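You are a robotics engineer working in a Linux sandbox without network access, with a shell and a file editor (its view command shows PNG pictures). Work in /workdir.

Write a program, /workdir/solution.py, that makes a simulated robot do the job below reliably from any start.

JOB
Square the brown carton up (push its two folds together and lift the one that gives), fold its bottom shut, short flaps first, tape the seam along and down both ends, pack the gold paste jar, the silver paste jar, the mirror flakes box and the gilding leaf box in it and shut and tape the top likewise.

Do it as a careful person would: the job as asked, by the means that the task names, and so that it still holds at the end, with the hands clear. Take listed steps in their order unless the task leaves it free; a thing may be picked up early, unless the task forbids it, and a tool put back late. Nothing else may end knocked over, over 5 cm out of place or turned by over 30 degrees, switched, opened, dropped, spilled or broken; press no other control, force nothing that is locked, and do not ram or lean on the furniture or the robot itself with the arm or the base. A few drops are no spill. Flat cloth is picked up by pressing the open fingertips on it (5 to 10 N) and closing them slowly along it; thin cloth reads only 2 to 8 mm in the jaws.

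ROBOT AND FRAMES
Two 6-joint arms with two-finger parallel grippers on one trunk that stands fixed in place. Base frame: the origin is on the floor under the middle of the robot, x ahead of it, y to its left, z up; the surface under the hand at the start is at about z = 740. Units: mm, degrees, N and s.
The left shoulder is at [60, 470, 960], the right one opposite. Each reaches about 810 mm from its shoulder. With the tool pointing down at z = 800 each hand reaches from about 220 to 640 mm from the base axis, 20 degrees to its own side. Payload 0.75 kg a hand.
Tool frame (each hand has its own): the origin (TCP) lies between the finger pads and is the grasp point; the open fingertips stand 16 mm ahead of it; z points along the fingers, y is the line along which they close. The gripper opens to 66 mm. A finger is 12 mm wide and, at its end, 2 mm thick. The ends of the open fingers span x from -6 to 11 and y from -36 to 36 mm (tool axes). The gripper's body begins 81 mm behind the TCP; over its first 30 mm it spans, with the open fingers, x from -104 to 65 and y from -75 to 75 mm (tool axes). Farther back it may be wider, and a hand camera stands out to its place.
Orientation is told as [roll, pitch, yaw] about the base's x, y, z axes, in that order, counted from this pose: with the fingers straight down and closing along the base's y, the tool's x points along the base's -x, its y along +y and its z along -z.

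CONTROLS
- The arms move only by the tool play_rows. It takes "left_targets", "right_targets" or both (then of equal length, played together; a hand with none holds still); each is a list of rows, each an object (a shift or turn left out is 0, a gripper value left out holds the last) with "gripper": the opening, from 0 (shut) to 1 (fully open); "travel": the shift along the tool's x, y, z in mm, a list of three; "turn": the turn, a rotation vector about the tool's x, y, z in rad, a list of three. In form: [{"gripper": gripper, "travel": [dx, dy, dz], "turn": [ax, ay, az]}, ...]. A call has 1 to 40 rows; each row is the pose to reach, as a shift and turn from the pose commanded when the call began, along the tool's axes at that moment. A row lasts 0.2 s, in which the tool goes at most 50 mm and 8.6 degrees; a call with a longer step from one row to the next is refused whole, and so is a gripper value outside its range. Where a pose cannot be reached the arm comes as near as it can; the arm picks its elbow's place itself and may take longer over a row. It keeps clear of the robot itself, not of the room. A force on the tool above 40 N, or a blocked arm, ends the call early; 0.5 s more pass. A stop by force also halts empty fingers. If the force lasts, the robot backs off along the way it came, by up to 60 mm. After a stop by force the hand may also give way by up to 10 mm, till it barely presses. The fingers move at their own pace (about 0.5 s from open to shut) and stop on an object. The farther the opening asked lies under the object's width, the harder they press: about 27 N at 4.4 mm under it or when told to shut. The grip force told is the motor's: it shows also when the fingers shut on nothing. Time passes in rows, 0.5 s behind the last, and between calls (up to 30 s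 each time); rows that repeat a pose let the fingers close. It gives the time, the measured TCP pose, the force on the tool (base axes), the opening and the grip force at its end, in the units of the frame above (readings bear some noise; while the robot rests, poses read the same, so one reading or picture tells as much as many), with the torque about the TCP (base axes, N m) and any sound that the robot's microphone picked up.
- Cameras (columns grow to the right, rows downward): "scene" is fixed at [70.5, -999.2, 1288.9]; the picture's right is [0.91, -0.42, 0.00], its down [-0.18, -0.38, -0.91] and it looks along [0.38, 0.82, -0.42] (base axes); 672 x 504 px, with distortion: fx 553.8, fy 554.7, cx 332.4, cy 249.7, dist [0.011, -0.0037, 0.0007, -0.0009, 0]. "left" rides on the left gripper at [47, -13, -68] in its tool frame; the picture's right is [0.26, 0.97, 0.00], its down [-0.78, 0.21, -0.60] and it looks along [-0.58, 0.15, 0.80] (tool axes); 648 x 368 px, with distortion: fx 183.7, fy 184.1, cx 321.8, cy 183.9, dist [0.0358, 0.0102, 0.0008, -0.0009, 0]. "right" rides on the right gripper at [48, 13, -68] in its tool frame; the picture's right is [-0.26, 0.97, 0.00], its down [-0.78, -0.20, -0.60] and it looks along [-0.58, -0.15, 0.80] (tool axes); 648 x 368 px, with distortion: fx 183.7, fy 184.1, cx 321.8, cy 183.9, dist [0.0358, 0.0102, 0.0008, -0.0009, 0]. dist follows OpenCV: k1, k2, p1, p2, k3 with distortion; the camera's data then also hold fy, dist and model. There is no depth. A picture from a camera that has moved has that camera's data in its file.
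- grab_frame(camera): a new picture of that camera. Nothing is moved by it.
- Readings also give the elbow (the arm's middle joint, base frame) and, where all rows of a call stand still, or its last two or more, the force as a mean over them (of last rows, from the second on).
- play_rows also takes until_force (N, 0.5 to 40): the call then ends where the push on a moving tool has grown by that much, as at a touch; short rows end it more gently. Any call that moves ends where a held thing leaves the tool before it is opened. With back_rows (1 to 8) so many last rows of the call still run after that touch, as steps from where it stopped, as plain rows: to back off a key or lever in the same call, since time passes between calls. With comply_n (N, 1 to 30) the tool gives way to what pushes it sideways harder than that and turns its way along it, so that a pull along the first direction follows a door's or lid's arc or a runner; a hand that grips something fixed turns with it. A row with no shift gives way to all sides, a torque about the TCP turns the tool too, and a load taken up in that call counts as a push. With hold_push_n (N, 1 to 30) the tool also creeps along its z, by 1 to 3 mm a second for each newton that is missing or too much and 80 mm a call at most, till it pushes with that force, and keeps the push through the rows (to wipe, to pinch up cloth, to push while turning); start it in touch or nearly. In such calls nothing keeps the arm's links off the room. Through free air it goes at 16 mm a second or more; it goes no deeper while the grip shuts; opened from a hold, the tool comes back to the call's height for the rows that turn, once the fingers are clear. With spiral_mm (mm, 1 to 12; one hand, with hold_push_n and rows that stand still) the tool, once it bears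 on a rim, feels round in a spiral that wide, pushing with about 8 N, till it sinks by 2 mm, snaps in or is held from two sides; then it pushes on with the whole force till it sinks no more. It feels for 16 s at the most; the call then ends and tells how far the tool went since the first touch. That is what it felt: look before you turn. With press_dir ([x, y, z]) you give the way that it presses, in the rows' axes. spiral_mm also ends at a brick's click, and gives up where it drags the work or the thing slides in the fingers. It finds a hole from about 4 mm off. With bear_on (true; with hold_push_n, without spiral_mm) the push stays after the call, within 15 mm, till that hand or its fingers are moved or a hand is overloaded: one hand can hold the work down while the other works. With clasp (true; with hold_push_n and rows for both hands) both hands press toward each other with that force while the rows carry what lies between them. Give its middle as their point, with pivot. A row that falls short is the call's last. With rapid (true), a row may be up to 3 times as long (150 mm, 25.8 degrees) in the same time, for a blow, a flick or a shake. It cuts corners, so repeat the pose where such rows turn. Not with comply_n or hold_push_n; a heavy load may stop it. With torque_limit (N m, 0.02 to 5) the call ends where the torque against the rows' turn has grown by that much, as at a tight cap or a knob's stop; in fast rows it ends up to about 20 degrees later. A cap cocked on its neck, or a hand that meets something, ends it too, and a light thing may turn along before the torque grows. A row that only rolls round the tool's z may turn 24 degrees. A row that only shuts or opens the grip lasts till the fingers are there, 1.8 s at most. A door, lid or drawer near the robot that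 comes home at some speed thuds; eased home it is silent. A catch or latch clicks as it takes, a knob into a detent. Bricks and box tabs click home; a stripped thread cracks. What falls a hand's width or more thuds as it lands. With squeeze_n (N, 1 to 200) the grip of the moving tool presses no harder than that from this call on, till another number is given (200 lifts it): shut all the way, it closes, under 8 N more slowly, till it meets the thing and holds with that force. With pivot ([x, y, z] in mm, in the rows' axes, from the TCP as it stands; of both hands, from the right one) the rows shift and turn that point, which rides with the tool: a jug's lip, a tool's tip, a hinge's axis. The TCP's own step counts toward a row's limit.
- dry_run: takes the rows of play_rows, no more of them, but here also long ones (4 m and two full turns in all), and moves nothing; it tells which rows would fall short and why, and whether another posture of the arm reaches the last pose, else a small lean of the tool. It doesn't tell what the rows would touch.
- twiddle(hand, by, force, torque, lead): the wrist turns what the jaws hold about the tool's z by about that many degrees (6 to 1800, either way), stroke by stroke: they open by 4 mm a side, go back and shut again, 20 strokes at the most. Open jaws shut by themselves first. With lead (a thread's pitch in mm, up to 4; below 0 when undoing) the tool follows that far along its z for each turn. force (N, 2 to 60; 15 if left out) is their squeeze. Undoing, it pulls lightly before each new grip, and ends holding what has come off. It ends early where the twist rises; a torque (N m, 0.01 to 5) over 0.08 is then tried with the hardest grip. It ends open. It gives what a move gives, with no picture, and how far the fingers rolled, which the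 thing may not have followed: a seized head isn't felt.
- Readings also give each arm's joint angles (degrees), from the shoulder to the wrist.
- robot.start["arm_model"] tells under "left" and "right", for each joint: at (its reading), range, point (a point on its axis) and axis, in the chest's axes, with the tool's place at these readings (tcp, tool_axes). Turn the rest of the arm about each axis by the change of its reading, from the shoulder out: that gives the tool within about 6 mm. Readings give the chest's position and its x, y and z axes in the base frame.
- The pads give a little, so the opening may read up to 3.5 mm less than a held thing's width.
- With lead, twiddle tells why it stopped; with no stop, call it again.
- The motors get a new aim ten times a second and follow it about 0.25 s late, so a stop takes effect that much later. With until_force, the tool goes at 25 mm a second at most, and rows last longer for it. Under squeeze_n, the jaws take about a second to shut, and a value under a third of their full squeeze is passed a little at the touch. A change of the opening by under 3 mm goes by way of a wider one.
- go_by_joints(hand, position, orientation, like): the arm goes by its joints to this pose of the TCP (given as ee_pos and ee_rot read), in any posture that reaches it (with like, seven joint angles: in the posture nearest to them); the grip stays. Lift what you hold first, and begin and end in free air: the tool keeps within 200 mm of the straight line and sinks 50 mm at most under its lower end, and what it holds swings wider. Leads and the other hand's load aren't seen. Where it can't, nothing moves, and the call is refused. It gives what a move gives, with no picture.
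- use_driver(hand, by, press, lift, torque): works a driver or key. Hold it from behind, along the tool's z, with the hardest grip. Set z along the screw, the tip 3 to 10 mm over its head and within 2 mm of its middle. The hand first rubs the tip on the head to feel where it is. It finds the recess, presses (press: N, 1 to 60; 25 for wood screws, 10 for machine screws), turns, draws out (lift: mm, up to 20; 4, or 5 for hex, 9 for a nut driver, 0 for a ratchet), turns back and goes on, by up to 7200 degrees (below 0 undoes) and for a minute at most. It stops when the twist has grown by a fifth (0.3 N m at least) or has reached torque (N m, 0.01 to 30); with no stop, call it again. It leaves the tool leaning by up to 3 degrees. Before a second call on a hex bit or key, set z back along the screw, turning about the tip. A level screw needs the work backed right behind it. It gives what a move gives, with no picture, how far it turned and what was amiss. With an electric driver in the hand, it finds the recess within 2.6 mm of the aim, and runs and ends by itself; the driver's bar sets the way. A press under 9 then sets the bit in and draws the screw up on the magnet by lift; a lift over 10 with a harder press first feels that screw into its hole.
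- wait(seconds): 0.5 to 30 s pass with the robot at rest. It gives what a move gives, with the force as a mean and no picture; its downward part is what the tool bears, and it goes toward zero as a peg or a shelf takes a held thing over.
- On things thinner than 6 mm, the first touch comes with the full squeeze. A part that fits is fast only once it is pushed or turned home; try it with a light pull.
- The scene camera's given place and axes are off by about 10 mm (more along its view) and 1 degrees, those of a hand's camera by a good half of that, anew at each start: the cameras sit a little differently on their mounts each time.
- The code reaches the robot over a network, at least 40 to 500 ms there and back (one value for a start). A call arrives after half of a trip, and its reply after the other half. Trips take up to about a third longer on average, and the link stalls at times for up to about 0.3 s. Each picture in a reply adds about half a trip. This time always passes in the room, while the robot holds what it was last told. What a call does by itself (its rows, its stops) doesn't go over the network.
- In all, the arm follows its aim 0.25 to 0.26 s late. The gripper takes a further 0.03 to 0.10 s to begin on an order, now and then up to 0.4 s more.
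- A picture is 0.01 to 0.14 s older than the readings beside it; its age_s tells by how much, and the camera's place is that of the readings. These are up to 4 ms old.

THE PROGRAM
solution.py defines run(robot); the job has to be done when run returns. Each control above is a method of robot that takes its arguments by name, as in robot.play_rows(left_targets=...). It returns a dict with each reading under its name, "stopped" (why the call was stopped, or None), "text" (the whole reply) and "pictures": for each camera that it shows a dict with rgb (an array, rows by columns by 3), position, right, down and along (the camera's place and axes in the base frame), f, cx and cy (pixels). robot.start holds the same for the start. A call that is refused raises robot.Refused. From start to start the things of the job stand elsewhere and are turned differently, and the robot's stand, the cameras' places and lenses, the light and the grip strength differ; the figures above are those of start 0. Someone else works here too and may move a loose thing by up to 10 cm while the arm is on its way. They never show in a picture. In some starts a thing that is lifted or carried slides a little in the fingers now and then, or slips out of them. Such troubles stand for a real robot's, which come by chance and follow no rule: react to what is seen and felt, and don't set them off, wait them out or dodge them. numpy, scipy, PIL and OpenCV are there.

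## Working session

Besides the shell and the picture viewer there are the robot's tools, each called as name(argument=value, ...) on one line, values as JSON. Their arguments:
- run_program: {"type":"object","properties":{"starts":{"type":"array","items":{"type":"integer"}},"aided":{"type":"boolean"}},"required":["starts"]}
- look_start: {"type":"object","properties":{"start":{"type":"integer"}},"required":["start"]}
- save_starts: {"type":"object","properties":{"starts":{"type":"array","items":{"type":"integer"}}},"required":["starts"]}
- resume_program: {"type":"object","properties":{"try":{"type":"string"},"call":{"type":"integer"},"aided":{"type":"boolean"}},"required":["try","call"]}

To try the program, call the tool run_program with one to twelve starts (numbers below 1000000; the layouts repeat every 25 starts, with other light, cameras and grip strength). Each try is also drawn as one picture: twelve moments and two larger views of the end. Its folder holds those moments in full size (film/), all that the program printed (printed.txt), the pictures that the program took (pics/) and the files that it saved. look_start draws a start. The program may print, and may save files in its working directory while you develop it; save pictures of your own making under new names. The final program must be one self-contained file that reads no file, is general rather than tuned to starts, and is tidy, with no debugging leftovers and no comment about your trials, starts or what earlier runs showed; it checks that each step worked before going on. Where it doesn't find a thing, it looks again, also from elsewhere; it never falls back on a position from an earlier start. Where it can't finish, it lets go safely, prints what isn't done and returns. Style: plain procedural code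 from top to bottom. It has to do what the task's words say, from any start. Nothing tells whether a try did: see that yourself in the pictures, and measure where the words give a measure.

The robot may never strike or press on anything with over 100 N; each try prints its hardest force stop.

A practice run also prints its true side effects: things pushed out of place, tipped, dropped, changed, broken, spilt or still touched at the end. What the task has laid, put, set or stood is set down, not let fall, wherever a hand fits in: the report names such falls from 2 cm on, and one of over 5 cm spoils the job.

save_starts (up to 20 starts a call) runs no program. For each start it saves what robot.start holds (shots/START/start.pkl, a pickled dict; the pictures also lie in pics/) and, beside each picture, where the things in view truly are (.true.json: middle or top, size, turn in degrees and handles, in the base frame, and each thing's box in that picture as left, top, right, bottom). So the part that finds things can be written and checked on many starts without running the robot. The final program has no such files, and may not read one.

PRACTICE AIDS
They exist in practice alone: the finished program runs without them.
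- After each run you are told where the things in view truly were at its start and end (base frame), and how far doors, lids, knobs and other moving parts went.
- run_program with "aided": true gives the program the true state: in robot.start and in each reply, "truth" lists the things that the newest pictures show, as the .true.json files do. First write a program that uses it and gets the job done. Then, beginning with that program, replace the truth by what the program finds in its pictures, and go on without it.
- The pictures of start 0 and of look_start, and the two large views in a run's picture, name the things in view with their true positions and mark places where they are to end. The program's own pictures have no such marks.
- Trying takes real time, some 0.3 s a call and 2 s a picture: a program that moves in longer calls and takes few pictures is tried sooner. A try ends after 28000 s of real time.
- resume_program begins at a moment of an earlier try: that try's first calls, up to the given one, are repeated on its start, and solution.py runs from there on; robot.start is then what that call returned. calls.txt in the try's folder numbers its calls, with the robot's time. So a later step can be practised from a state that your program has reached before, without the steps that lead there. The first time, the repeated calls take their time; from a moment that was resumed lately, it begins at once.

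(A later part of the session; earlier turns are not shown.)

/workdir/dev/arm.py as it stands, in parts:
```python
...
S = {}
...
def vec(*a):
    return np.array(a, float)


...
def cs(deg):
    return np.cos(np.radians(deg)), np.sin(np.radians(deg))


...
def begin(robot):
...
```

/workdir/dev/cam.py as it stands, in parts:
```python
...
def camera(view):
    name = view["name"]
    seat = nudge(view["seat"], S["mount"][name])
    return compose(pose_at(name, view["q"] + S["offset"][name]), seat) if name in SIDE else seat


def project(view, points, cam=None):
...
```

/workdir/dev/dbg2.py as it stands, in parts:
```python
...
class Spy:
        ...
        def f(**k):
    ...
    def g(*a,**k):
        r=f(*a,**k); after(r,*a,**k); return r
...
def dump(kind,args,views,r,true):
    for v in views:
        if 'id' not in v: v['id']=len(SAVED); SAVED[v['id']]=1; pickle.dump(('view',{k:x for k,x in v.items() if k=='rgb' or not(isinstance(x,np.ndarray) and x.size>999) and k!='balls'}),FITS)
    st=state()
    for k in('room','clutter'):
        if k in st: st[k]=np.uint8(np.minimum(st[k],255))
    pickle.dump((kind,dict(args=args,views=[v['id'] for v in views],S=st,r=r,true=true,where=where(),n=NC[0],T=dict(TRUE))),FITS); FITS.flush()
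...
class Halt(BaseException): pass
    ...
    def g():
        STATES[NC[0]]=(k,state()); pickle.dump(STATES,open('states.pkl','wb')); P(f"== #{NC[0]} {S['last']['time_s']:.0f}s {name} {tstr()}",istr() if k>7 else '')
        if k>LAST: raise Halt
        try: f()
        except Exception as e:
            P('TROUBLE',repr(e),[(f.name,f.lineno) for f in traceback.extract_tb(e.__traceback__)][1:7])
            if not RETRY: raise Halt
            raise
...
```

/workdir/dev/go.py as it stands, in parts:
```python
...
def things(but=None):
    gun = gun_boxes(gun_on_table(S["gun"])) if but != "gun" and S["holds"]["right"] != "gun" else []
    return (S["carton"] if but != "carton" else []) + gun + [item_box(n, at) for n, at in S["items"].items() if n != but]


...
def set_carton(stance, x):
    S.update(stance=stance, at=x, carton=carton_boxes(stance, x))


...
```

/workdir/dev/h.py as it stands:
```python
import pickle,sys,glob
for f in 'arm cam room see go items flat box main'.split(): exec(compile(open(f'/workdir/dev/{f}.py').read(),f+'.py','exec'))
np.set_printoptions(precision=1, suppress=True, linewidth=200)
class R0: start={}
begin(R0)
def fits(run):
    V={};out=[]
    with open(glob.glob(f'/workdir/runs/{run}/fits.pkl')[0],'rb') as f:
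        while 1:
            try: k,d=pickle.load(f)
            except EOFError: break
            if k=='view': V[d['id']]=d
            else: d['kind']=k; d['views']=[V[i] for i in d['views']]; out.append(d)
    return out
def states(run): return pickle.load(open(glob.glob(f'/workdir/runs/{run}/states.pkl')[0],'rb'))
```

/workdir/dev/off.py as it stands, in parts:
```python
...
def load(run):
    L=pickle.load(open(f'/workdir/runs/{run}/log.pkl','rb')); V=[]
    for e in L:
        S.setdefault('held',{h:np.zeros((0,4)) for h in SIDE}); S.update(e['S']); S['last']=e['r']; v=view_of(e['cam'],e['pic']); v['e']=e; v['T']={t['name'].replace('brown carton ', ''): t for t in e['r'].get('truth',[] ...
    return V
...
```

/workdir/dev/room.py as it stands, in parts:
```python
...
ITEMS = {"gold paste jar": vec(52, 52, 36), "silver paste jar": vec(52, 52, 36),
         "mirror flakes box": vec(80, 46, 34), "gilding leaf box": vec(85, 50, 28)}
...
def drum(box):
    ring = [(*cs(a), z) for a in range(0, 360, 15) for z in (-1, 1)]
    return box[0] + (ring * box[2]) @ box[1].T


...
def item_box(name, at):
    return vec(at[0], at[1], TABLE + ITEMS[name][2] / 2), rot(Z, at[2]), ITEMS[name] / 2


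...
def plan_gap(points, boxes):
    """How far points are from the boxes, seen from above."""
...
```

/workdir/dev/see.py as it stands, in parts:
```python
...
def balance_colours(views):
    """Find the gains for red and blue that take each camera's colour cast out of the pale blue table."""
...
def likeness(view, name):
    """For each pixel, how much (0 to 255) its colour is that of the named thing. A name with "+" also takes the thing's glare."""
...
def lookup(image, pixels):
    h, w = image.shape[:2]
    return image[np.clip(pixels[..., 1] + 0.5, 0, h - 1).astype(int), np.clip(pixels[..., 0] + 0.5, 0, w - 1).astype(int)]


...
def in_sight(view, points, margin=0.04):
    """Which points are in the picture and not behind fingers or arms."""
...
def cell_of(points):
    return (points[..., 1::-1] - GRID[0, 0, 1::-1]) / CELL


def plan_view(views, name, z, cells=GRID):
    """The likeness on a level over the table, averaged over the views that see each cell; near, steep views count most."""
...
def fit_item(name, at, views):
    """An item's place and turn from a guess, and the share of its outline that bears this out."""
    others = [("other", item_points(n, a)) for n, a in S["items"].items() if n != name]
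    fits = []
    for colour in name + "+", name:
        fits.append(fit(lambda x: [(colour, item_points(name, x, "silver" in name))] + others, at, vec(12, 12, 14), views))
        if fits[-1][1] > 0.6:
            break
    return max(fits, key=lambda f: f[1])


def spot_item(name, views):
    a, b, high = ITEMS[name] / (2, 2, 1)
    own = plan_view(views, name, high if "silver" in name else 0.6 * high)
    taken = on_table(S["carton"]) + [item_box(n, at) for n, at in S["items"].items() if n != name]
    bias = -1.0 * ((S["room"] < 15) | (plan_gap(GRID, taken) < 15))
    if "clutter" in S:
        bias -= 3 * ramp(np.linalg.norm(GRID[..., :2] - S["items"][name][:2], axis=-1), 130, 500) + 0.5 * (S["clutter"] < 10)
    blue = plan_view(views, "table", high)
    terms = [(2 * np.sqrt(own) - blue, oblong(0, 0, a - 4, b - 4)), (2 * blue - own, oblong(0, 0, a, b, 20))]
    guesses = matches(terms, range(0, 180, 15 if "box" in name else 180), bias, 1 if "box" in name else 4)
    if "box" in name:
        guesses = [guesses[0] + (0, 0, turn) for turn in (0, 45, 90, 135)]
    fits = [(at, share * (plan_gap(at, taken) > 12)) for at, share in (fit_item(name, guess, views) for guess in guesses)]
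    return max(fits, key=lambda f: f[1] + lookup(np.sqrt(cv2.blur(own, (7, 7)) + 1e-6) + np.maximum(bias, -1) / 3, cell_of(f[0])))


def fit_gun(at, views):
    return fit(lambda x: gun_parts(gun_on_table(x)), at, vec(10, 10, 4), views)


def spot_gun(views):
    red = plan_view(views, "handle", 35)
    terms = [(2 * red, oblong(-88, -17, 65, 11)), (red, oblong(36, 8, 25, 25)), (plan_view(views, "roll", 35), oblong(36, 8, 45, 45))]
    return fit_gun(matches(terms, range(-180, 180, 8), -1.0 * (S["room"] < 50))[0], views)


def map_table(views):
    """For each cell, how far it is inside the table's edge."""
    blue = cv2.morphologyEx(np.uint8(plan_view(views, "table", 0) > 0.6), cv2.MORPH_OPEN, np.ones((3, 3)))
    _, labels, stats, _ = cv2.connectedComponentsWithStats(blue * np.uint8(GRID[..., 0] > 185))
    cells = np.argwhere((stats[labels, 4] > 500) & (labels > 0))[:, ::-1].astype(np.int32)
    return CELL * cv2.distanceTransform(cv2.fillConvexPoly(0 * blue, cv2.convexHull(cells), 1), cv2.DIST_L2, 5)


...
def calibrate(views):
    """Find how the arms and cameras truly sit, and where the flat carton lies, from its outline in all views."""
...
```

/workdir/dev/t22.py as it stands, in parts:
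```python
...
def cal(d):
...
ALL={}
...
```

```bash
cd /workdir/dev; cat box.py; head -12 main.py
```

```text
FINGERS = np.array([(x * (5.5 + 22.5 * t) - 3.5 * t, y * (2 + 26 * t), -61 * t) for t in np.linspace(0, 1, 31) for x in (-1, 1) for y in (-1, 1)])


def rim(at=None):
    """The middle of the standing carton's upper rim, and its axes: x along the seam, away from the robot."""
    at = S["at"] if at is None else at
    return vec(at[0], at[1], TABLE + (161.8 if S["stance"] == "on its flaps" else 92.8)), rot(Z, at[2])


def on_flap(hinge, out, R, angle, radius, gap):
    """Shut fingers on the outside of a flap that is bent by angle, and the push that it takes there; in the rim's axes."""
    c, s = cs(angle)
    along, normal, points = Z * c - out * s, out * c + Z * s, FINGERS @ R.T
    lift = 1 + gap - (points @ normal)[points @ along + radius <= FLAP].min()
    return tip(hinge + radius * along + lift * normal, R), -normal * ramp(angle, 10, 90)


def short_flap(hand, angle, gap=0):
    tilt = (2, np.interp(angle, [0, 90, 130], [-38, -30, -21]), 50) if hand == "left" else (26, -8, 67)
    return on_flap(vec(101.7 * SIDE[hand], 13 if hand == "left" else 42, -3.9), SIDE[hand] * X, slant(np.eye(3), *tilt), angle, 38 + gap, gap)


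def long_flap(hand, angle, gap=0):
    u = np.interp(angle, [55, 70], [35, 20]) if hand == "right" else -20
    return on_flap(vec(u, -71.7 * SIDE[hand], 0), -SIDE[hand] * Y, slant(np.eye(3), 45 * SIDE[hand], -10, 90 * SIDE[hand]),
                   angle, np.interp(angle, [-40, -15, 55], [50, 62, 48]), gap)


def at_flaps(flap, hands, angle, gap=0, lift=0, aside=0):
    return {h: compose(rim(), nudge(flap(h, angle, gap)[0], vec(0, -SIDE[h] * aside, lift, 0, 0, 0))) for h in hands}


def fold(flap, hands, a, b, force=0, step=7):
    angles = np.linspace(a, b, abs(b - a) // step + 2)[1:]
    play({h: solve(h, [compose(rim(), flap(h, angle)[0]) for angle in angles]) for h in hands},
         push={h: force * rim()[1] @ flap(h, b)[1] for h in hands})


def pause(seconds):
    S["last"] = S["robot"].wait(seconds=seconds)


def lift_off(hands, mm):
    move({h: up(aim(h), mm) for h in hands}, push={h: 0 * Z for h in hands})


def clasp(angle, at, gap=0, lift=0):
    """The open hands on the long walls of the carton, which is turned end over end by angle from standing bottom up."""
    T = rot(Y, angle)
    low = min((T @ vec(x, 0, z))[2] for x in (-104, 104) for z in (-92, 73.3))
    c, s = cs(np.interp(angle, [0, 180], [22, -37]))
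    return {h: compose((vec(at[0], at[1], TABLE - low + lift), rot(Z, at[2])),
                       tip(-SIDE[h] * (73.4 + gap + 5.5 * abs(s)) * Y, T @ frame(vec(0, SIDE[h] * c, -s), -SIDE[h] * X))) for h in BOTH}


def squeeze(at, force):
    return {h: force * SIDE[h] * rot(Z, at[2])[:, 1] for h in BOTH}


def take_carton(hands, force):
    approach_carton(lambda: hands(S["at"], 40, 40), OPEN)
    move(hands(S["at"], 10))
    settle(*BOTH)
    move(hands(S["at"]), mm=3)
    hold(BOTH, 3, push=squeeze(S["at"], force))


def leave_carton(hands):
    move(hands(WORK, 20), mm=5, push=squeeze(WORK, 0))
    move(hands(WORK, 60, 130))
    find_carton()


def flanks(ways, at, gap=0, lift=0):
    """The open hands on the standing carton's long walls; a way is a place along the wall, a pitch and which side is up."""
    def flank(out, u, pitch, side):
        c, s = cs(pitch)
        return tip(vec(u, out * (73.4 + gap + 5.5 * s), lift - 45), frame(vec(0, -out * c, -s), -out * side * X))
    return {h: compose(rim(at), flank(-SIDE[h], *way)) for h, way in ways.items()}


def can_slide(hand, way):
    places = [(S["at"], 40, 40), *[(at,) for at in np.linspace(S["at"][:3], WORK, 9)], (WORK, 30, 40), (WORK, 45, 85), (WORK, 60, 130)]
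    path = trace(hand, [flanks({hand: way}, *place)[hand] for place in places])
    return bool(path) and ease(path) > 2 and min(clearance(hand, path, things("carton") + [STAND, TABLE_TOP]),
                                                 clearance(hand, path[1:2], S["carton"], first=12)) > 0


def bring_back():
    """Slide the standing carton to the work place if it has strayed."""
    force = 4 + 1.5 * len(S["packed"])
    for u in 0, 0, 40, -40:
        if np.linalg.norm(S["at"][:2] - WORK[:2]) < 20 and abs(S["at"][2] - WORK[2]) < 11:
            return
        make_room(WORK_ZONE + [zone(S["at"], -118, 118, 88)], [])
        ways = {h: next((way for way in product([u], (37, 22, 50, 62), (1, -1)) if can_slide(h, way)), None) for h in BOTH}
        if all(ways.values()):
            take_carton(partial(flanks, ways), force)
            move(flanks(ways, WORK), mm=6, deg=2, push=squeeze(WORK, force))
            set_carton(S["stance"], np.r_[WORK, S["at"][3:]])
            leave_carton(partial(flanks, ways))


def raise_long():
    """Bring the splayed long flaps upright again, out of the hands' way."""
    angle = int(S["at"][6:].min())
    approach_carton(lambda: at_flaps(long_flap, BOTH, angle, 0, 70, 45), SHUT)
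    move(at_flaps(long_flap, BOTH, angle, 0, 0, 45))
    move(at_flaps(long_flap, BOTH, angle), mm=8)
    fold(long_flap, BOTH, angle, 15)
    fold(long_flap, BOTH, 15, -30, 0, 12)
    lift_off(BOTH, 70)
    set_bends(0, -6)
    find_carton()


def fold_short():
    """Fold both short flaps well past level, since they spring back."""
    approach_carton(lambda: at_flaps(short_flap, BOTH, -8, 14, 15, 45), SHUT)
    move(at_flaps(short_flap, BOTH, -8, 4), mm=15)
    fold(short_flap, BOTH, -8, 80, 4)
    fold(short_flap, BOTH, 80, 130, 6)
    pause(3)
    fold(short_flap, BOTH, 130, 55, 0, 12)
    lift_off(BOTH, 65)
    set_bends(75, S["at"][6:].mean())
    find_carton()
    if S["at"][4:6].min() < 55:
        raise Trouble("the short flaps didn't fold")


def crease_short(end):
    """In the empty carton: pinch a short flap toward its wall, so that it stays level by itself. The jaws open bit by
    bit as they rise, or the flap's spring would wedge the carton between them."""
    def pinch(z):
        return {"right": compose(rim(), tip(vec(90.4 * end, 46, z - 3.9), slant(np.eye(3), 29, 0, 90)))}
    approach_carton(lambda: {"left": REST["left"], **pinch(45)}, {"right": 0.7})
    settle("right", within=2.5)
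    move(pinch(-40), mm=9)
    jaws("right", 0.39)
    pause(2)
    for z, opening in (-29, 0.54), (-16, 0.71), (-3, 0.88), (45, 1):
        move(pinch(z), mm=14, grip={"right": opening})


def hold_short_and_fold_long():
    """In the full carton: hold the short flaps down while the first long flap folds over them, then fold the second."""
    def holder(z):
        return {"left": compose(rim(), tip(vec(0, 25, z - 3.9), slant(np.eye(3), -8, 0, 90)))}
    approach_carton(lambda: {**at_flaps(long_flap, ["right"], -25, 10, 50), **holder(95)}, {"left": 1, "right": 0})
    move({**at_flaps(long_flap, ["right"], -25, 6), **holder(40)}, mm=20)
    settle("left")
    move(holder(-15), mm=5, push={"left": -3 * Z})
    fold(long_flap, ["right"], -25, 62, 5)
    move(holder(30), mm=12, push={"left": 0 * Z})
    move(holder(95))
    fold(long_flap, ["right"], 62, 70, 5)
    set_carton(S["stance"], np.r_[S["at"][:4], 88, 88, 70, S["at"][7]])
    travel(at_flaps(long_flap, ["left"], -25, 16, 50), SHUT)
    move(at_flaps(long_flap, ["left"], -25, 12))
    fold(long_flap, ["left"], -25, 70, 4)


def shut_flaps():
    if S["at"][6:].min() < -25:
        raise_long()
    bring_back()
    still_open = S["at"][6:].max() < 30
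    if still_open:
        fold_short()
    if still_open and S["packed"]:
        hold_short_and_fold_long()
    else:
        if still_open:
            for end in 1, -1:
                crease_short(end)
            set_bends(88, 0)
            find_carton()
        approach_carton(lambda: at_flaps(long_flap, BOTH, -12, 10, 50), SHUT)
        move(at_flaps(long_flap, BOTH, -12, 4), mm=20)
        fold(long_flap, BOTH, -12, 70, 5)
    fold(long_flap, BOTH, 70, 90, 11, 4)
    pause(5)
    proud = max(tool(h)[0][2] - aim(h)[0][2] for h in BOTH)
    fold(long_flap, BOTH, 90, 25, 0, 10)
    lift_off(BOTH, 50)
    set_bends(88, 45)
    find_carton()
    if proud > 10 or S["at"][6:].min() < 30:
        raise Trouble("the flaps didn't fold down")


GUN_HOLD = tip(GUN_GRIP - 24 * Z, frame(vec(cs(39)[1], 0, -cs(39)[0]), -Y))
GUN_HELD = compose(inverse(GUN_HOLD), compose((GUN_GRIP - 24 * Z, rot(Y, 8)), (24 * Z - GUN_GRIP, np.eye(3))))
# Where tape isn't heard to take on an end wall, the next stroke goes so much farther to the side and presses so hard.
STROKES = [(0, 8), (0, 9.5), (11, 9), (-22, 9), (11, 11)]


def gun_in_hand(shift, turn):
    """The gun's pose in the tool's frame, sagging under its weight, if it has slid and turned so much in the fingers."""
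    R = rot(turn, 1)
    return compose(GUN_HELD, (GUN_GRIP + shift - R @ GUN_GRIP, R))


def check_gun(*cameras):
    """See how the gun sits in the fingers, from the roll, the roller and the tape between them."""
    def shape(x):
        G = compose(hand, gun_in_hand(x[:3], x[3:]))
        band = G[0] + np.array([(*end, z) for end in ((70, 51), (149, -43)) for z in (-24, 24)]) @ G[1].T
        return [gun_parts(G)[1], ("roll", drum(block(G, ROLLER, (11, 11, 24)))), ("roll", band), ("other", gun_parts(G)[0][1])]
    views, hand = [dict(view, held=dict.fromkeys(SIDE, NOTHING)) for view in look(*cameras)], tool("right")
    x, share = max((fit(shape, vec(0, 0, z, 0, 0, 0), vec(5, 2, 5, 2, 3, 3), views, 7) for z in (0, -28)), key=lambda f: f[1] + f[0][2] / 200)
    if share > 0.4:
        S["slid"], S["roller"] = x[:3] * X, (x[:3] + (rot(x[3:], 1) - np.eye(3)) @ (ROLLER - GUN_GRIP)) * (1, 0, 1)
    if width("right") < 17 or share > 0.4 and np.linalg.norm(x[:3]) > 22:
        S["slid"] = x[:3]
        raise Trouble("the tape gun has slid in the fingers")


def gun_grasp(at):
    """The hand on the gun's handle; a little askew where the wrist needs it, which the jaws put right by turning the gun."""
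    for skew in 0, 4, -4, 8, -8, 12, -12:
        pose = compose(gun_on_table(at), tip(GUN_GRIP - 24 * Z, rot(Z, skew) @ GUN_HOLD[1]))
        path = trace("right", [up(pose, z) for z in range(0, 61, 10)])
        if path and ease(path) > 4:
            return pose
    raise Trouble("I can't reach the tape gun")


def take_gun():
    for _ in range(4):
        before = S["gun"]
        travel({"right": up(gun_grasp(before), 62)}, {"right": 0.8})
        S["gun"] = find("tape gun", before, fit_gun, spot_gun, look("right"))
        pose = gun_grasp(S["gun"])
        if steps(aim("right"), up(pose, 62), 10, 6) < 1:
            break
    else:
        raise Trouble("I can't get at the tape gun")
    move({"right": up(pose, 48)})
    settle("right", within=3)
    move({"right": up(pose, 10)}, mm=15)
    settle("right")
    move({"right": pose}, mm=4)
    settle("right")
    if not 17 < jaws("right", 0) < 27:
        jaws("right", 0.8)
        raise Trouble("I didn't get hold of the tape gun")
    S.setdefault("gun's place", S["gun"])
    S["holds"]["right"], S["slid"], S["roller"] = "gun", np.zeros(3), np.zeros(3)
    p, R = GUN_HELD
    S["load"]["right"], S["point"]["right"] = (0.45, p + 20 * R[:, 0]), p + R @ ROLLER
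    S["held"]["right"] = np.array([np.r_[p + R @ vec(x, y, 0), r] for x, y, r in ((-135, -17, 22), (36, 8, 58), (125, -40, 36))])
    move({"right": up(pose, 50)}, mm=7)
    check_gun("right", "scene")


def put_gun_back():
    at = S["gun's place"]
    pose = nudge(gun_grasp(at), np.r_[2 * Z - rot(Z, at[2]) @ S["slid"], 0, 0, 0])
    if width("right") > 12:
        travel({"right": up(pose, 55)})
        move({"right": up(pose, 35)}, mm=8)
        S["load"]["right"] = 0.2, S["load"]["right"][1]
        move({"right": pose}, mm=5)
        S["gun"] = at
    S["load"]["right"], S["holds"]["right"], S["held"]["right"] = (0.0, np.zeros(3)), None, NOTHING
    S["point"]["right"] = np.zeros(3)
    jaws("right", 0.8)
    lift_off(["right"], 62)
    S["gun"] = find("tape gun", S["gun"], fit_gun, spot_gun, look("right"))


def roller_at(x, z, pitch, slack=0, aside=0):
    """The right hand's goal that puts the gun's roller at x along the seam and z over it. pitch is the gun's, and slack
    is how far it has turned in the fingers under the push."""
    c, s = cs(pitch)
    R = rot(Z, -x / 60) @ np.column_stack([vec(-c, 0, s), vec(-s, 0, -c), -Y])
    gun = vec(x, -aside, z + BOARD) - R @ ROLLER, R
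    return {"right": compose(rim(), compose(gun, inverse(gun_in_hand(S["roller"], slack * Z))))}


def holding(spot, z):
    """The left hand's goal on the shut flaps: open across the seam, or shut beside it."""
    if spot == "across":
        return {"left": compose(rim(), tip(vec(-30, 0, z + BOARD), frame(vec(cs(50)[1], 0, -cs(50)[0]), Y), (9, 0, 16)))}
    return {"left": tip(rim()[0] + rim()[1] @ vec(0, 58, z + BOARD), frame(vec(0, -cs(62)[1], -cs(62)[0]), X), (9, 0, 16))}


def roll(x, z, pitch, slack, along=0, down=0, mm=5):
    """Roll on with this push, which the left hand meets. Gives what was heard: tape rips off the roll as it takes."""
    F = rim()[1]
    move({"left": aim("left"), **roller_at(x, z, pitch, slack)}, mm=mm, deg=3,
         push={"left": F @ vec(-0.7 * along, 0, -22), "right": F @ vec(along, 0, -down)})
    if "snap" in S["heard"] and z > -10:
        raise Trouble("the tape tore off early")
    return S["heard"]


def stroke(x, heights, pitch, aside, force):
    """Set the roller on an end wall and roll it through these heights."""
    end = np.sign(x)
    S["roller"] = S["roller"] + aside * Z
    roll(x + 15 * end, heights[0], pitch + 5 * end, 0, mm=9)
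    roll(x + 6 * end, heights[0], pitch + 5 * end, 0)
    return roll(x, heights[0], pitch, 6 * end, -2 * end, mm=4) + "".join(roll(x, z, pitch, 6 * end, -force * end) for z in heights)


def tape_far_end():
    if not any(stroke(114, (-40, -24, -3), -103, *way).count("rip") > 1 for way in STROKES):
        raise Trouble("the tape didn't stick to the carton's far end")


def tape_near_end():
    heard = ""
    for way in STROKES:
        if heard.count("rip") < 2:
            heard += stroke(-115, (-27, -33) if "rip" in heard else (-16, -26, -35), -144, *way)
    if "rip" not in heard.split("snap")[0]:
        raise Trouble("the tape didn't stick to the carton's near end")


def lay_tape():
    """The left hand holds the flaps down while the gun rolls up the far end, along the seam and down the near end, and cuts.
    The gun's side plate would catch on the near wall's edge, so the roller passes that at a distance."""
    approach_carton(lambda: {**holding("across", 85), **roller_at(90, 60, -108, aside=100)}, {"left": 1})
    settle("left")
    move(holding("across", 2), mm=6, push={"left": -8 * Z})
    move(holding("across", -1), mm=1, push={"left": -22 * Z})
    roll(95, 40, -108, 0, mm=15)
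    check_gun(*BOTH)
    roll(128, 25, -108, 0, mm=12)
    tape_far_end()
    roll(108, 16, -104, 5, -3, mm=3)
    roll(78, 16, -105, 2)
    roll(74, 11, -105, 2, down=10, mm=2)
    roll(38, 11, -105, 3, down=10)
    move(holding("across", 40), mm=10, push={"left": 0 * Z})
    set_bends(90, 90)
    travel(holding("beside", 35), {"left": 0})
    x, share = fit_carton(S["stance"], S["at"], look(*BOTH, "scene"))
    if share > 0.4 and steps(rim(x), rim(), 9, 5) > 1:
        set_carton(S["stance"], np.r_[x[:3], S["at"][3:]])
    move(holding("beside", -1), mm=4, push={"left": -22 * Z})
    S["roller"] = S["roller"] + 2 * Z
    if "rip" not in roll(-76, 11, -105, 3, down=10, mm=6):
        raise Trouble("the tape didn't stick to the seam")
    roll(-86, 11, -140, 6, down=9, mm=10)
    roll(-96, 11, -140, 6, down=8)
    roll(-98, 14, -140, 0)
    roll(-128, 10, -145, 0)
    tape_near_end()
    for pitch in -135, -128, -120, -112, -104:
        move(roller_at(-116 - 0.3 * max(0, pitch + 132), -31, pitch, -6), mm=10, deg=3, push={"right": 6 * rim()[1][:, 0]})
        if "snap" in S["heard"]:
            break
    else:
        raise Trouble("the tape wasn't cut")
    move({"left": aim("left"), **roller_at(-145, -33, -125, -3)}, mm=8, push={"left": -10 * Z, "right": 0 * Z})
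    move(roller_at(-140, 60, -100))
    lift_off(["left"], 40)
    travel({"left": REST["left"]})


def tape_seam():
    if S.get("taped") != S["stance"]:
        bring_back()
        take_gun()
        lay_tape()
        S["taped"] = S["stance"]
        put_gun_back()
    find_carton()
    if S["at"][6:].min() < 72:
        S["taped"] = None
        raise Trouble("the tape doesn't hold the flaps")
    if steps(gun_on_table(S["gun"]), gun_on_table(S["gun's place"]), 30, 20) > 1:
        take_gun()
        put_gun_back()


def turn_over():
    """Clasp the long walls between the open hands and turn the carton end over end onto its taped bottom."""
    def turned(angle):
        place = start[:2] + (WORK[:2] - start[:2]) * ramp(angle, 0, 120)
        return clasp(angle, np.r_[place, np.interp(angle, [0, 70, 140, 180], [start[2], -8, -8, WORK[2]])], 0, 42)
    if S["stance"] == "upright":
        return
    take_carton(partial(clasp, 0), 12)
    start, end = S["at"], np.r_[WORK, 90, 0, 0, 0, 0]
    S["maybe"] = [("upright", end), ("on its flaps", start)]
    move(turned(0), mm=5)
    play({h: solve(h, [turned(a)[h] for a in range(0, 181, 4)]) for h in BOTH}, push=squeeze(WORK, 12))
    move(clasp(180, WORK), mm=3)
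    set_carton("upright", end)
    leave_carton(partial(clasp, 180))
    if S["stance"] != "upright":
        raise Trouble("the carton didn't turn over")


def splay():
    """Bend the long top flaps outward, so that the hands get in."""
    def flaps(angle, lift=0):
        c, s = cs(angle)
        return {h: compose(rim(), tip(vec(0, -SIDE[h] * (70 + 48 * s), 48 * c + lift), slant(np.eye(3), 15 * SIDE[h], 0, 0), (3.5, 33 * SIDE[h], 16)))
                for h in BOTH}
    if S["at"][6:].min() > -25:
        bring_back()
    approach_carton(lambda: flaps(-25, 60), OPEN)
    move(flaps(-25), mm=15)
    play({h: solve(h, [flaps(a)[h] for a in range(-19, 101, 7)]) for h in BOTH})
    pause(2)
    play({h: solve(h, [flaps(a)[h] for a in range(88, 39, -12)]) for h in BOTH})
    lift_off(BOTH, 90)
    set_bends(0, -54)
    find_carton()
    if S["at"][6:].max() > -35:
        raise Trouble("the top flaps don't stay open")


def pack(name):
    """Set an item in the middle of the carton and push it to its end: the heavy jars side by side at the far end, since
    the near one may overhang the table, and the boxes before them."""
    def plan():
        bring_in_reach(name)
        if not any(grasps(name, S["items"][name], things(name), True)) and parking(name, S["items"][name], WORK_ZONE, []):
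            put_aside(name, WORK_ZONE, [])
        for upright in True, False:
            for way in grasps(name, S["items"][name], things(name), upright):
                return way, None
        raise Trouble(f"I can't get at the {name}")

    def inside(u, z):
        hand, w, lean = S["packed"][name]
        return {hand: compose((rim()[0] * (1, 1, 0), rim()[1]), tip(vec(u, w * (z < 100), TABLE + ITEMS[name][2] - 9 + z),
                                                                    slant(np.eye(3), SIDE[hand] * (lean if z < 100 else 18), 0, 90 * SIDE[hand])))}
    end = 1 if "jar" in name else -int(name != list(ITEMS)[-1])
    if name in S["items"]:
        hand, _ = take_item(name, plan)
        w, lean = (15, 14) if "box" in name else (36, 18)
        if "jar" in name and any(other != name and place[1] * SIDE[hand] > 0 for other, place in S["packed"].items()):
            w, lean = -21, np.interp(stretch(hand, rim()[0]), [575, 640], [0, 20])
        for more in 0, 3, 6, 9, 12:
            S["packed"][name] = hand, w * SIDE[hand], lean + more
            path = trace(hand, [inside(u, 0)[hand] for u in (-19, 19)])
            if path and ease(path) > 2:
                break
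        travel(inside(0, 165))
        settle(hand, within=3)
        move(inside(0, 25), mm=20)
        settle(hand, within=2.5)
        move(inside(19 * end, 22), mm=8)
        let_go(hand, inside(19 * end, 0)[hand])
        move(inside(19 * end, 28), mm=12)
    else:
        hand = S["packed"][name][0]
        travel({OTHER[hand]: REST[OTHER[hand]], **inside(0, 165)})
        move(inside(0, 30), mm=20)
    if end:
        move(inside(-18 * end, 28), mm=15, grip={hand: 0})
        move(inside(-18 * end, 0), mm=12)
        move(inside(18 * end, 0), mm=6)
        move(inside(3 * end, 0))
        for opening in 0.6, 0.8, 1, 0.5:
            jaws(hand, opening)
    move(inside(0, 30))
    move(inside(0, 165))
    find_carton()


STEPS = [("look the table over", survey), ("square the carton up", square_up), ("stand it bottom up", stand_up),
         ("fold the bottom shut", shut_flaps), ("tape the bottom", tape_seam), ("turn it over", turn_over), ("open the top", splay),
         *[("pack the " + name, partial(pack, name)) for name in ITEMS], ("fold the top shut", shut_flaps), ("tape the top", tape_seam)]


def get_clear():
    """After a mishap: stop pushing, lift the hands and put back what they hold."""
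    for hand in BOTH:
        reach = [mm for mm in (70, 35, 10) if trace(hand, [away(aim(hand), mm)], S["aim"][hand])]
        with suppress(Trouble):
            move({hand: away(aim(hand), max(reach, default=0))}, mm=10, push={hand: 0 * Z})
    for hand in BOTH:
        if S["holds"][hand] == "gun":
            put_gun_back()
        elif S["holds"][hand]:
```

```bash
ps aux | grep t25 | head; free -m; cd /workdir; python3 -c "
import pickle,os
A=pickle.load(open('v/allcal.pkl','rb'))
import time
print([(n,int(time.time()-os.stat(d+'/fits.pkl').st_atime)) for n,d in A.items()])"
```

```text
agent    26970  0.0  0.0   4320  2664 ?        S    11:15   0:00 grep t25
               total        used        free      shared  buff/cache   available
Mem:            3984        1143        2746          13         339        2840
Swap:              0           0           0
[(50, 21842), (51, 1961), (53, 1963), (55, 21841), (57, 21840), (77, 16902), (79, 16902), (81, 16986), (84, 16947), (85, 16901), (87, 16901), (104, 13114), (106, 1961), (109, 13112), (112, 13111), (88, 13111), (91, 13110), (95, 13110), (99, 13108), (101, 10735), (103, 10735), (115, 10732), (118, 10782), (122, 10728), (123, 10725), (124, 10719), (137, 10715), (125, 1962), (128, 1961), (131, 1962), (133, 1961), (139, 1962), (140, 1962), (142, 1962), (143, 1961), (146, 1962), (149, 1962), (152, 1961), (155, 1961), (160, 1961), (161, 1961), (166, 1961), (169, 1961), (170, 1961), (176, 2065), (178, 1961), (179, 2066), (182, 1961), (183, 1961), (184, 1961), (187, 1961), (188, 1961), (197, 1961), (198, 1961)]
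```

```bash
cd /workdir/dev; cat > t26.py <<'E'
__name__='x'; exec(open('t22.py').read()); __name__='__main__'
from multiprocessing import Pool
def bare(name, at, views):
    box = item_box(name, at)
    points = drum((box[0] + 5 * Z, box[1], box[2] * (0.5, 0.5, 0.4)))
    out=[]
    for v in views:
        if in_sight(v, points).all():
            px=project(v, points); out.append((v['name'][0],lookup(likeness(v, "table"), px).mean()/255,lookup(likeness(v, name), px).mean()/255, np.linalg.norm(camera(v)[0]-box[0])))
    return out
def job(n):
    F=fits(ALL[n].split('/')[-1]); begin(R0); balance_colours(F[0]['views']); gain=S['gain']; out=[]; seen=set(); rng=np.random.default_rng(n)
    for d in F[1:]:
        if d['kind'] not in('item','carton') or 'surv' in d['where'] or d['n'] in seen or len(d['views'])>3: continue
        seen.add(d['n']); S.update(d['S'],gain=gain); g=S['gauge']
        for name,at in S['items'].items():
            if name not in d['T']: continue
            e=np.linalg.norm((g[0]+g[1]@vec(*d['T'][name]['centre']))[:2]-at[:2])
            out.append((n,d['n'],d['kind'],name,e,bare(name,at,d['views'])))
            fake=at+vec(*cs(rng.uniform(0,360)),0)*80
            if lookup(S['room'],cell_of(fake))>30 and plan_gap(fake,things(name))>30: out.append((n,d['n'],d['kind'],name,-1,bare(name,fake,d['views'])))
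    return out
out=sum(Pool(2).imap(job,[n for n in ALL if n!=176]),[]); pickle.dump(out,open('../v/bare.pkl','wb'))
E
sleep 420; ls -la ../v/wb.pkl
```

```text
ls: cannot access '../v/wb.pkl': No such file or directory
```

```bash
cd /workdir/dev; df -h /workdir | tail -1; python3 - <<'E'
import pickle,numpy as np
np.set_printoptions(precision=2,suppress=True,linewidth=200)
o=pickle.load(open('../v/wb.pkl','rb'))
for on in 0,1:
    a=np.array([r[on][0] for r in o.values()]); print(np.nanpercentile(a,[0,5,50,95,100],0))
    for n,r in o.items():
        x=np.array(r[on][0])
        if (x[2::2]>10).any() or (x[1::2]<.35).any() or np.isnan(x[1::2]).any(): print('  ',n,x)
for kind in sorted({l[0] for r in o.values() for l in r[0][1]}):
    a=np.array([(p[2],p[3],q[2],q[3]) for n,r in o.items() if n!=176 for p,q in zip(r[0][1],r[1][1]) if p[0]==kind and min(p[2],q[2])<15])
    print(kind,len(a),'err>5',(a[:,0]>5).sum(),(a[:,2]>5).sum(),'sh<.35',(a[:,1]<.35).sum(),(a[:,3]<.35).sum(),a.mean(0))
E
time python3 t26.py
```

```text
/dev/vda        252G   15G   67G  18% /
[[   0.39    0.89    0.11    0.45    0.41    0.3     0.43    0.57    0.54    0.27    0.26    0.51]
 [   0.87    0.9     0.25    0.49    0.92    0.58    0.61    0.71    0.76    0.68    0.69    0.56]
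 [   3.61    0.94    1.01    0.6     2.3     0.73    1.7     0.85    2.03    0.88    2.1     0.83]
 [  11.87    0.97    2.18    0.93    5.1     0.86    5.22    0.94    9.19    0.96    8.2     0.93]
 [ 566.14    0.98 1076.95    0.97  225.06    0.92  188.49    0.96  396.54    0.98  138.65    0.95]]
   81 [2.88 0.95  nan  nan  nan  nan  nan  nan  nan  nan  nan  nan]
   106 [2.27 0.94  nan  nan  nan  nan  nan  nan  nan  nan  nan  nan]
   103 [ 4.56  0.94  1.48  0.49  3.29  0.67  3.3   0.81 10.74  0.72  3.18  0.82]
   131 [3.61 0.95  nan  nan  nan  nan  nan  nan  nan  nan  nan  nan]
   139 [5.9  0.97  nan  nan  nan  nan  nan  nan  nan  nan  nan  nan]
   176 [ 566.14    0.98 1076.95    0.94  225.06    0.3   188.49    0.78  396.54    0.27  138.65    0.85]
   198 [12.36  0.96   nan   nan   nan   nan   nan   nan   nan   nan   nan   nan]
[[  0.41   0.87   0.04   0.49   0.2    0.37   0.32   0.63   0.43   0.64   0.29   0.5 ]
 [  0.73   0.89   0.28   0.51   0.78   0.53   0.57   0.76   0.78   0.75   0.67   0.64]
 [  3.57   0.94   1.1    0.59   2.1    0.76   1.64   0.88   2.     0.89   1.86   0.85]
 [ 10.14   0.97   2.16   0.72   5.01   0.86   3.69   0.95   6.28   0.97   5.15   0.93]
 [ 12.02   0.98   2.25   0.86 903.96   0.92   6.69   0.96   9.08   0.98   8.55   0.94]]
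   81 [2.96 0.94  nan  nan  nan  nan  nan  nan  nan  nan  nan  nan]
   106 [2.31 0.94  nan  nan  nan  nan  nan  nan  nan  nan  nan  nan]
   125 [  0.74   0.97   1.55   0.54 903.96   0.37   3.89   0.9    2.09   0.92   3.61   0.83]
   131 [3.57 0.95  nan  nan  nan  nan  nan  nan  nan  nan  nan  nan]
   139 [5.93 0.96  nan  nan  nan  nan  nan  nan  nan  nan  nan  nan]
   198 [12.02  0.96   nan   nan   nan   nan   nan   nan   nan   nan   nan   nan]
carton 2047 err>5 159 165 sh<.35 73 83 [2.21 0.77 2.33 0.77]
gilding leaf box 294 err>5 108 113 sh<.35 53 53 [4.74 0.66 4.8  0.67]
gold paste jar 237 err>5 30 30 sh<.35 0 0 [2.7  0.71 2.7  0.71]
gun 226 err>5 3 3 sh<.35 6 6 [2.02 0.57 1.98 0.57]
mirror flakes box 204 err>5 39 38 sh<.35 2 1 [3.22 0.78 3.23 0.78]
silver paste jar 238 err>5 39 25 sh<.35 34 6 [2.97 0.64 2.48 0.71]
real	1m7.021s
user	1m59.437s
sys	0m7.425s
```

```bash
cd /workdir/dev; cat > t27.py <<'E'
__name__='x'; exec(open('t22.py').read())
views,t,T=cal(ALL[int(sys.argv[1])]); balance_colours(views); print(S['gain']); name=[n for n in ITEMS if n.startswith(sys.argv[2])][0]
at,sh=calibrate(views); set_carton("lying", np.r_[at, 2.2]); S["room"] = map_table(views); S["gun"],s = spot_gun(views)
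f0=fit_item
def fit_item(n,a,v): r=f0(n,a,v); print(a,r); return r
print(T[name]['centre'],spot_item(name,views)); c=vec(*T[name]['centre']); fit_item(name,c*(1,1,0),views)
own=plan_view(views,name,22); im=np.dstack([plan_view(views,'table',36),own,S['room']>15])[::-1,::-1]; im=cv2.resize(np.uint8(im*255),None,fx=2,fy=2)
cr=[]
for v in views:
    if in_sight(v,c[None])[0]:
        p=project(v,c); cr.append(np.vstack([cv2.resize(cv2.getRectSubPix(m,(48,48),tuple(p)),(141,141)) for m in (v['rgb'][...,::-1].copy(),np.dstack([likeness(v,name)]*3))]))
cv2.imwrite('../v/a.png',np.hstack([im]+cr[:9]))
E
python3 t27.py 125 gol; python3 - <<'E'
import pickle,numpy as np
np.set_printoptions(precision=2,suppress=True,linewidth=200)
o=pickle.load(open('../v/bare.pkl','rb'))
for name in sorted({x[3] for x in o}):
  for f,lab in((lambda b:max(t-o_ for _,t,o_,d in b),'max'),(lambda b:np.mean([t-o_ for _,t,o_,d in b]),'mean')):
    th=[f(x[5]) for x in o if x[3]==name and 0<=x[4]<10 and x[5]]; fk=[f(x[5]) for x in o if x[3]==name and x[4]<0 and x[5]]
    print(name,lab,len(th),np.percentile(th,[50,90,99,100]),len(fk),np.percentile(fk,[5,10,25,50]), 'unseen',np.mean([not x[5] for x in o if x[3]==name]).round(2))
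print([(x[0],x[1],x[3][:3],int(x[4]),[(b[0],round(float(b[1]-b[2]),2),int(b[3])) for b in x[5]]) for x in o if 0<=x[4]<10 and x[5] and max(t-o_ for _,t,o_,d in x[5])>.8][:12])
E
```

```text
{'left': [0.9266183402298539, 1.0113187013272213], 'right': [0.930293837629101, 1.0632892087211447], 'scene': [0.9661625009732929, 1.0491922807846414]}
[580. 215.   0.] (array([598.7, 211.2,  11. ]), np.float64(0.5944055944055944))
[ 460. -745.    0.] (array([ 459.2, -731.3,   -7.2]), np.float64(0.29411764705882354))
[ 460. -675.    0.] (array([ 448.2, -655.6,   14.1]), np.float64(0.21052631578947367))
[ 385. -680.    0.] (array([ 402.9, -674.6,    9.3]), np.float64(0.3684210526315789))
[598.0, 205.0, 758.0] (array([ 402.9, -674.6,    9.3]), np.float64(0.3684210526315789))
[598. 205.   0.] (array([599. , 210.7,  -4.8]), np.float64(0.5985915492957746))
gilding leaf box max 1561 [0.   0.74 0.99 1.  ] 929 [0.   0.   0.44 0.98] unseen 0.27
gilding leaf box mean 1561 [-0.18  0.28  0.91  1.  ] 929 [0.   0.   0.23 0.5 ] unseen 0.27
gold paste jar max 1253 [-0.56 -0.    0.64  0.82] 510 [-0.53 -0.46  0.6   1.  ] unseen 0.22
gold paste jar mean 1253 [-0.68 -0.25  0.13  0.5 ] 510 [-0.54 -0.47  0.05  0.48] unseen 0.22
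mirror flakes box max 1393 [0.   0.78 0.99 1.  ] 655 [0.   0.   0.71 1.  ] unseen 0.29
mirror flakes box mean 1393 [-0.16  0.32  0.77  0.95] 655 [0.   0.   0.37 0.62] unseen 0.29
silver paste jar max 1425 [0.   0.28 0.54 0.98] 695 [0.  0.  0.8 1. ] unseen 0.25
silver paste jar mean 1425 [-0.14  0.12  0.4   0.98] 695 [0.   0.   0.33 0.65] unseen 0.25
[(51, 155, 'gol', 2, [('l', -0.17, 492), ('r', 0.82, 608), ('s', -1.0, 1355)]), (55, 79, 'mir', 5, [('l', 0.96, 498), ('r', 0.0, 670), ('s', -0.51, 1281)]), (55, 95, 'mir', 5, [('l', 1.0, 538), ('r', 0.0, 613), ('s', -0.35, 1281)]), (55, 99, 'mir', 5, [('r', 0.84, 361), ('s', -0.36, 1281)]), (55, 110, 'mir', 5, [('l', 0.99, 532), ('r', 0.0, 609), ('s', -0.41, 1281)]), (55, 114, 'mir', 5, [('r', 0.93, 332), ('s', -0.39, 1281)]), (55, 132, 'mir', 5, [('l', 1.0, 528), ('r', 0.0, 609), ('s', -0.32, 1281)]), (55, 146, 'mir', 5, [('l', 1.0, 529), ('r', 0.0, 610), ('s', -0.5, 1281)]), (55, 208, 'mir', 5, [('l', 0.99, 523), ('r', 0.46, 609), ('s', -0.5, 1281)]), (55, 280, 'mir', 5, [('l', 1.0, 512), ('r', 0.58, 599), ('s', -0.51, 1281)]), (57, 87, 'mir', 0, [('r', 0.91, 422)]), (77, 87, 'mir', 1, [('l', 0.94, 539), ('r', 0.0, 582), ('s', -0.6, 1254)])]
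```

View /workdir/v/a.png

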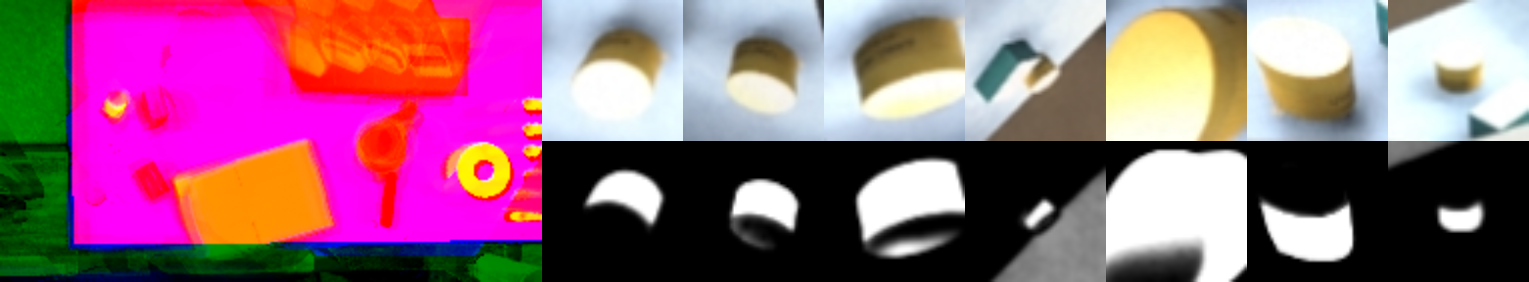

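```bash
cd /workdir/dev; sed -i 's/    points = drum((box\[0\] + 5 \* Z.*/    points = box[0] + (np.array(list(product(np.linspace(-1, 1, 5), repeat=3))) * box[2]) @ box[1].T/' t26.py; python3 t26.py; cat > t28.py <<'E'
__name__='x'; exec(open('t22.py').read()); __name__='__main__'
from multiprocessing import Pool
src=open('see.py').read(); src=src[src.index('def spot_item'):src.index('def fit_gun')]
exec(src[:src.index('    return max(fits')]+'    return [(f[0],f[1],lookup(np.sqrt(cv2.blur(own, (7, 7)) + 1e-6),cell_of(f[0])),lookup(cv2.dilate(cv2.blur(own,(3,3)),np.ones((9,9))),cell_of(f[0])),lookup(bias,cell_of(f[0]))) for f in fits]')
def job(n):
    F=fits(ALL[n].split('/')[-1]); begin(R0); balance_colours(F[0]['views']); gain=S['gain']; out=[]; seen=set()
    for d in F[1:]:
        if d['kind']!='item' or len(d['views'])<2 or 'jar' not in d['args'][0] or (d['n'],d['args'][0]) in seen or d['true'][0]>2000: continue
        name=d['args'][0]; seen.add((d['n'],name)); S.pop('clutter',0); S.update(d['S'],gain=gain)
        out.append((n,d['n'],name,len(d['views']),np.array([(np.linalg.norm(c[0][:2]-d['true'][:2]),*c[1:],k) for k,c in enumerate(spot_item(name,d['views']))])))
    return out
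out=sum(Pool(2).imap(job,[n for n in ALL if n!=176]),[]); pickle.dump(out,open('../v/cand.pkl','wb'))
E
time python3 t28.py; python3 - <<'E'
import pickle,numpy as np
np.set_printoptions(precision=2,suppress=True,linewidth=200)
o=pickle.load(open('../v/bare.pkl','rb'))
for name in sorted({x[3] for x in o}):
  for a,b in (.85,.1),(.9,.1),(.9,.2),(.95,.2),(.95,1),(.9,1):
    f=lambda v:max(t for _,t,o_,d in v)>a and max(o_ for _,t,o_,d in v)<=b
    th=[f(x[5]) for x in o if x[3]==name and 0<=x[4]<10 and x[5]]; fk=[f(x[5]) for x in o if x[3]==name and x[4]<0 and x[5]]
    print(name[:4],a,b,sum(th),np.mean(fk).round(2),end=' | ')
  print()
o=pickle.load(open('../v/cand.pkl','rb')); print(len(o))
for w in (1,0,1/3,0),(.5,0,1/3,0),(.3,0,1/3,0),(0,0,1/3,0),(0,.5,1/3,0),(0,1,1/3,0),(.5,0,1/3,-.03),(0,.5,1/3,-.03):
    m=[]
    for n,c,name,nv,a in o:
        s=a[:,1]+np.maximum(a[:,2:],-1)@w; ok=a[:,0]<15
        if ok.any() and not ok.all(): m.append((round(float(s[ok].max()-s[~ok].max()),2),n,c,name[:2]))
    print(w,sorted(m)[:6])
print([(n,c,name,nv,a[:,1].max().round(2)) for n,c,name,nv,a in o if not (a[:,0]<15).any()])
E
```

```text
gild 0.85 0.1 0 0.3 | gild 0.9 0.1 0 0.26 | gild 0.9 0.2 0 0.28 | gild 0.95 0.2 0 0.18 | gild 0.95 1 0 0.19 | gild 0.9 1 0 0.29 | 
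gold 0.85 0.1 0 0.24 | gold 0.9 0.1 0 0.22 | gold 0.9 0.2 0 0.26 | gold 0.95 0.2 0 0.2 | gold 0.95 1 0 0.4 | gold 0.9 1 0 0.5 | 
mirr 0.85 0.1 0 0.4 | mirr 0.9 0.1 0 0.38 | mirr 0.9 0.2 0 0.42 | mirr 0.95 0.2 0 0.3 | mirr 0.95 1 0 0.31 | mirr 0.9 1 0 0.44 | 
silv 0.85 0.1 0 0.52 | silv 0.9 0.1 0 0.49 | silv 0.9 0.2 19 0.59 | silv 0.95 0.2 1 0.5 | silv 0.95 1 4 0.53 | silv 0.9 1 84 0.63 | 
165
(1, 0, 0.3333333333333333, 0) [(0.02, 85, 289, 'go'), (0.03, 101, 27, 'go'), (0.06, 124, 27, 'si'), (0.06, 125, 27, 'go'), (0.1, 85, 37, 'go'), (0.12, 85, 27, 'go')]
(0.5, 0, 0.3333333333333333, 0) [(0.01, 124, 27, 'si'), (0.02, 85, 289, 'go'), (0.05, 101, 27, 'go'), (0.14, 123, 27, 'si'), (0.18, 55, 27, 'si'), (0.18, 125, 27, 'go')]
(0.3, 0, 0.3333333333333333, 0) [(-0.01, 124, 27, 'si'), (0.01, 85, 289, 'go'), (0.05, 101, 27, 'go'), (0.13, 123, 27, 'si'), (0.18, 55, 27, 'si'), (0.21, 85, 27, 'go')]
(0, 0, 0.3333333333333333, 0) [(-0.04, 124, 27, 'si'), (0.01, 85, 289, 'go'), (0.03, 133, 27, 'go'), (0.06, 101, 27, 'go'), (0.06, 155, 27, 'go'), (0.12, 123, 27, 'si')]
(0, 0.5, 0.3333333333333333, 0) [(0.01, 85, 289, 'go'), (0.03, 124, 27, 'si'), (0.14, 123, 27, 'si'), (0.17, 55, 27, 'si'), (0.2, 85, 41, 'go'), (0.22, 101, 27, 'go')]
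(0, 1, 0.3333333333333333, 0) [(0.02, 85, 289, 'go'), (0.09, 124, 27, 'si'), (0.16, 123, 27, 'si'), (0.17, 85, 41, 'go'), (0.18, 55, 27, 'si'), (0.22, 85, 37, 'go')]
(0.5, 0, 0.3333333333333333, -0.03) [(0.05, 85, 289, 'go'), (0.07, 124, 27, 'si'), (0.11, 101, 27, 'go'), (0.17, 123, 27, 'si'), (0.21, 55, 27, 'si'), (0.22, 85, 27, 'go')]
(0, 0.5, 0.3333333333333333, -0.03) [(0.04, 85, 289, 'go'), (0.09, 124, 27, 'si'), (0.17, 123, 27, 'si'), (0.2, 55, 27, 'si'), (0.26, 85, 41, 'go'), (0.28, 101, 27, 'go')]
[(85, 30, 'gold paste jar', 2, np.float64(0.27)), (85, 33, 'gold paste jar', 4, np.float64(0.32)), (85, 298, 'gold paste jar', 3, np.float64(0.26)), (85, 301, 'gold paste jar', 5, np.float64(0.23)), (85, 305, 'gold paste jar', 7, np.float64(0.35))]
real	4m20.231s
user	8m17.977s
sys	0m7.214s
```

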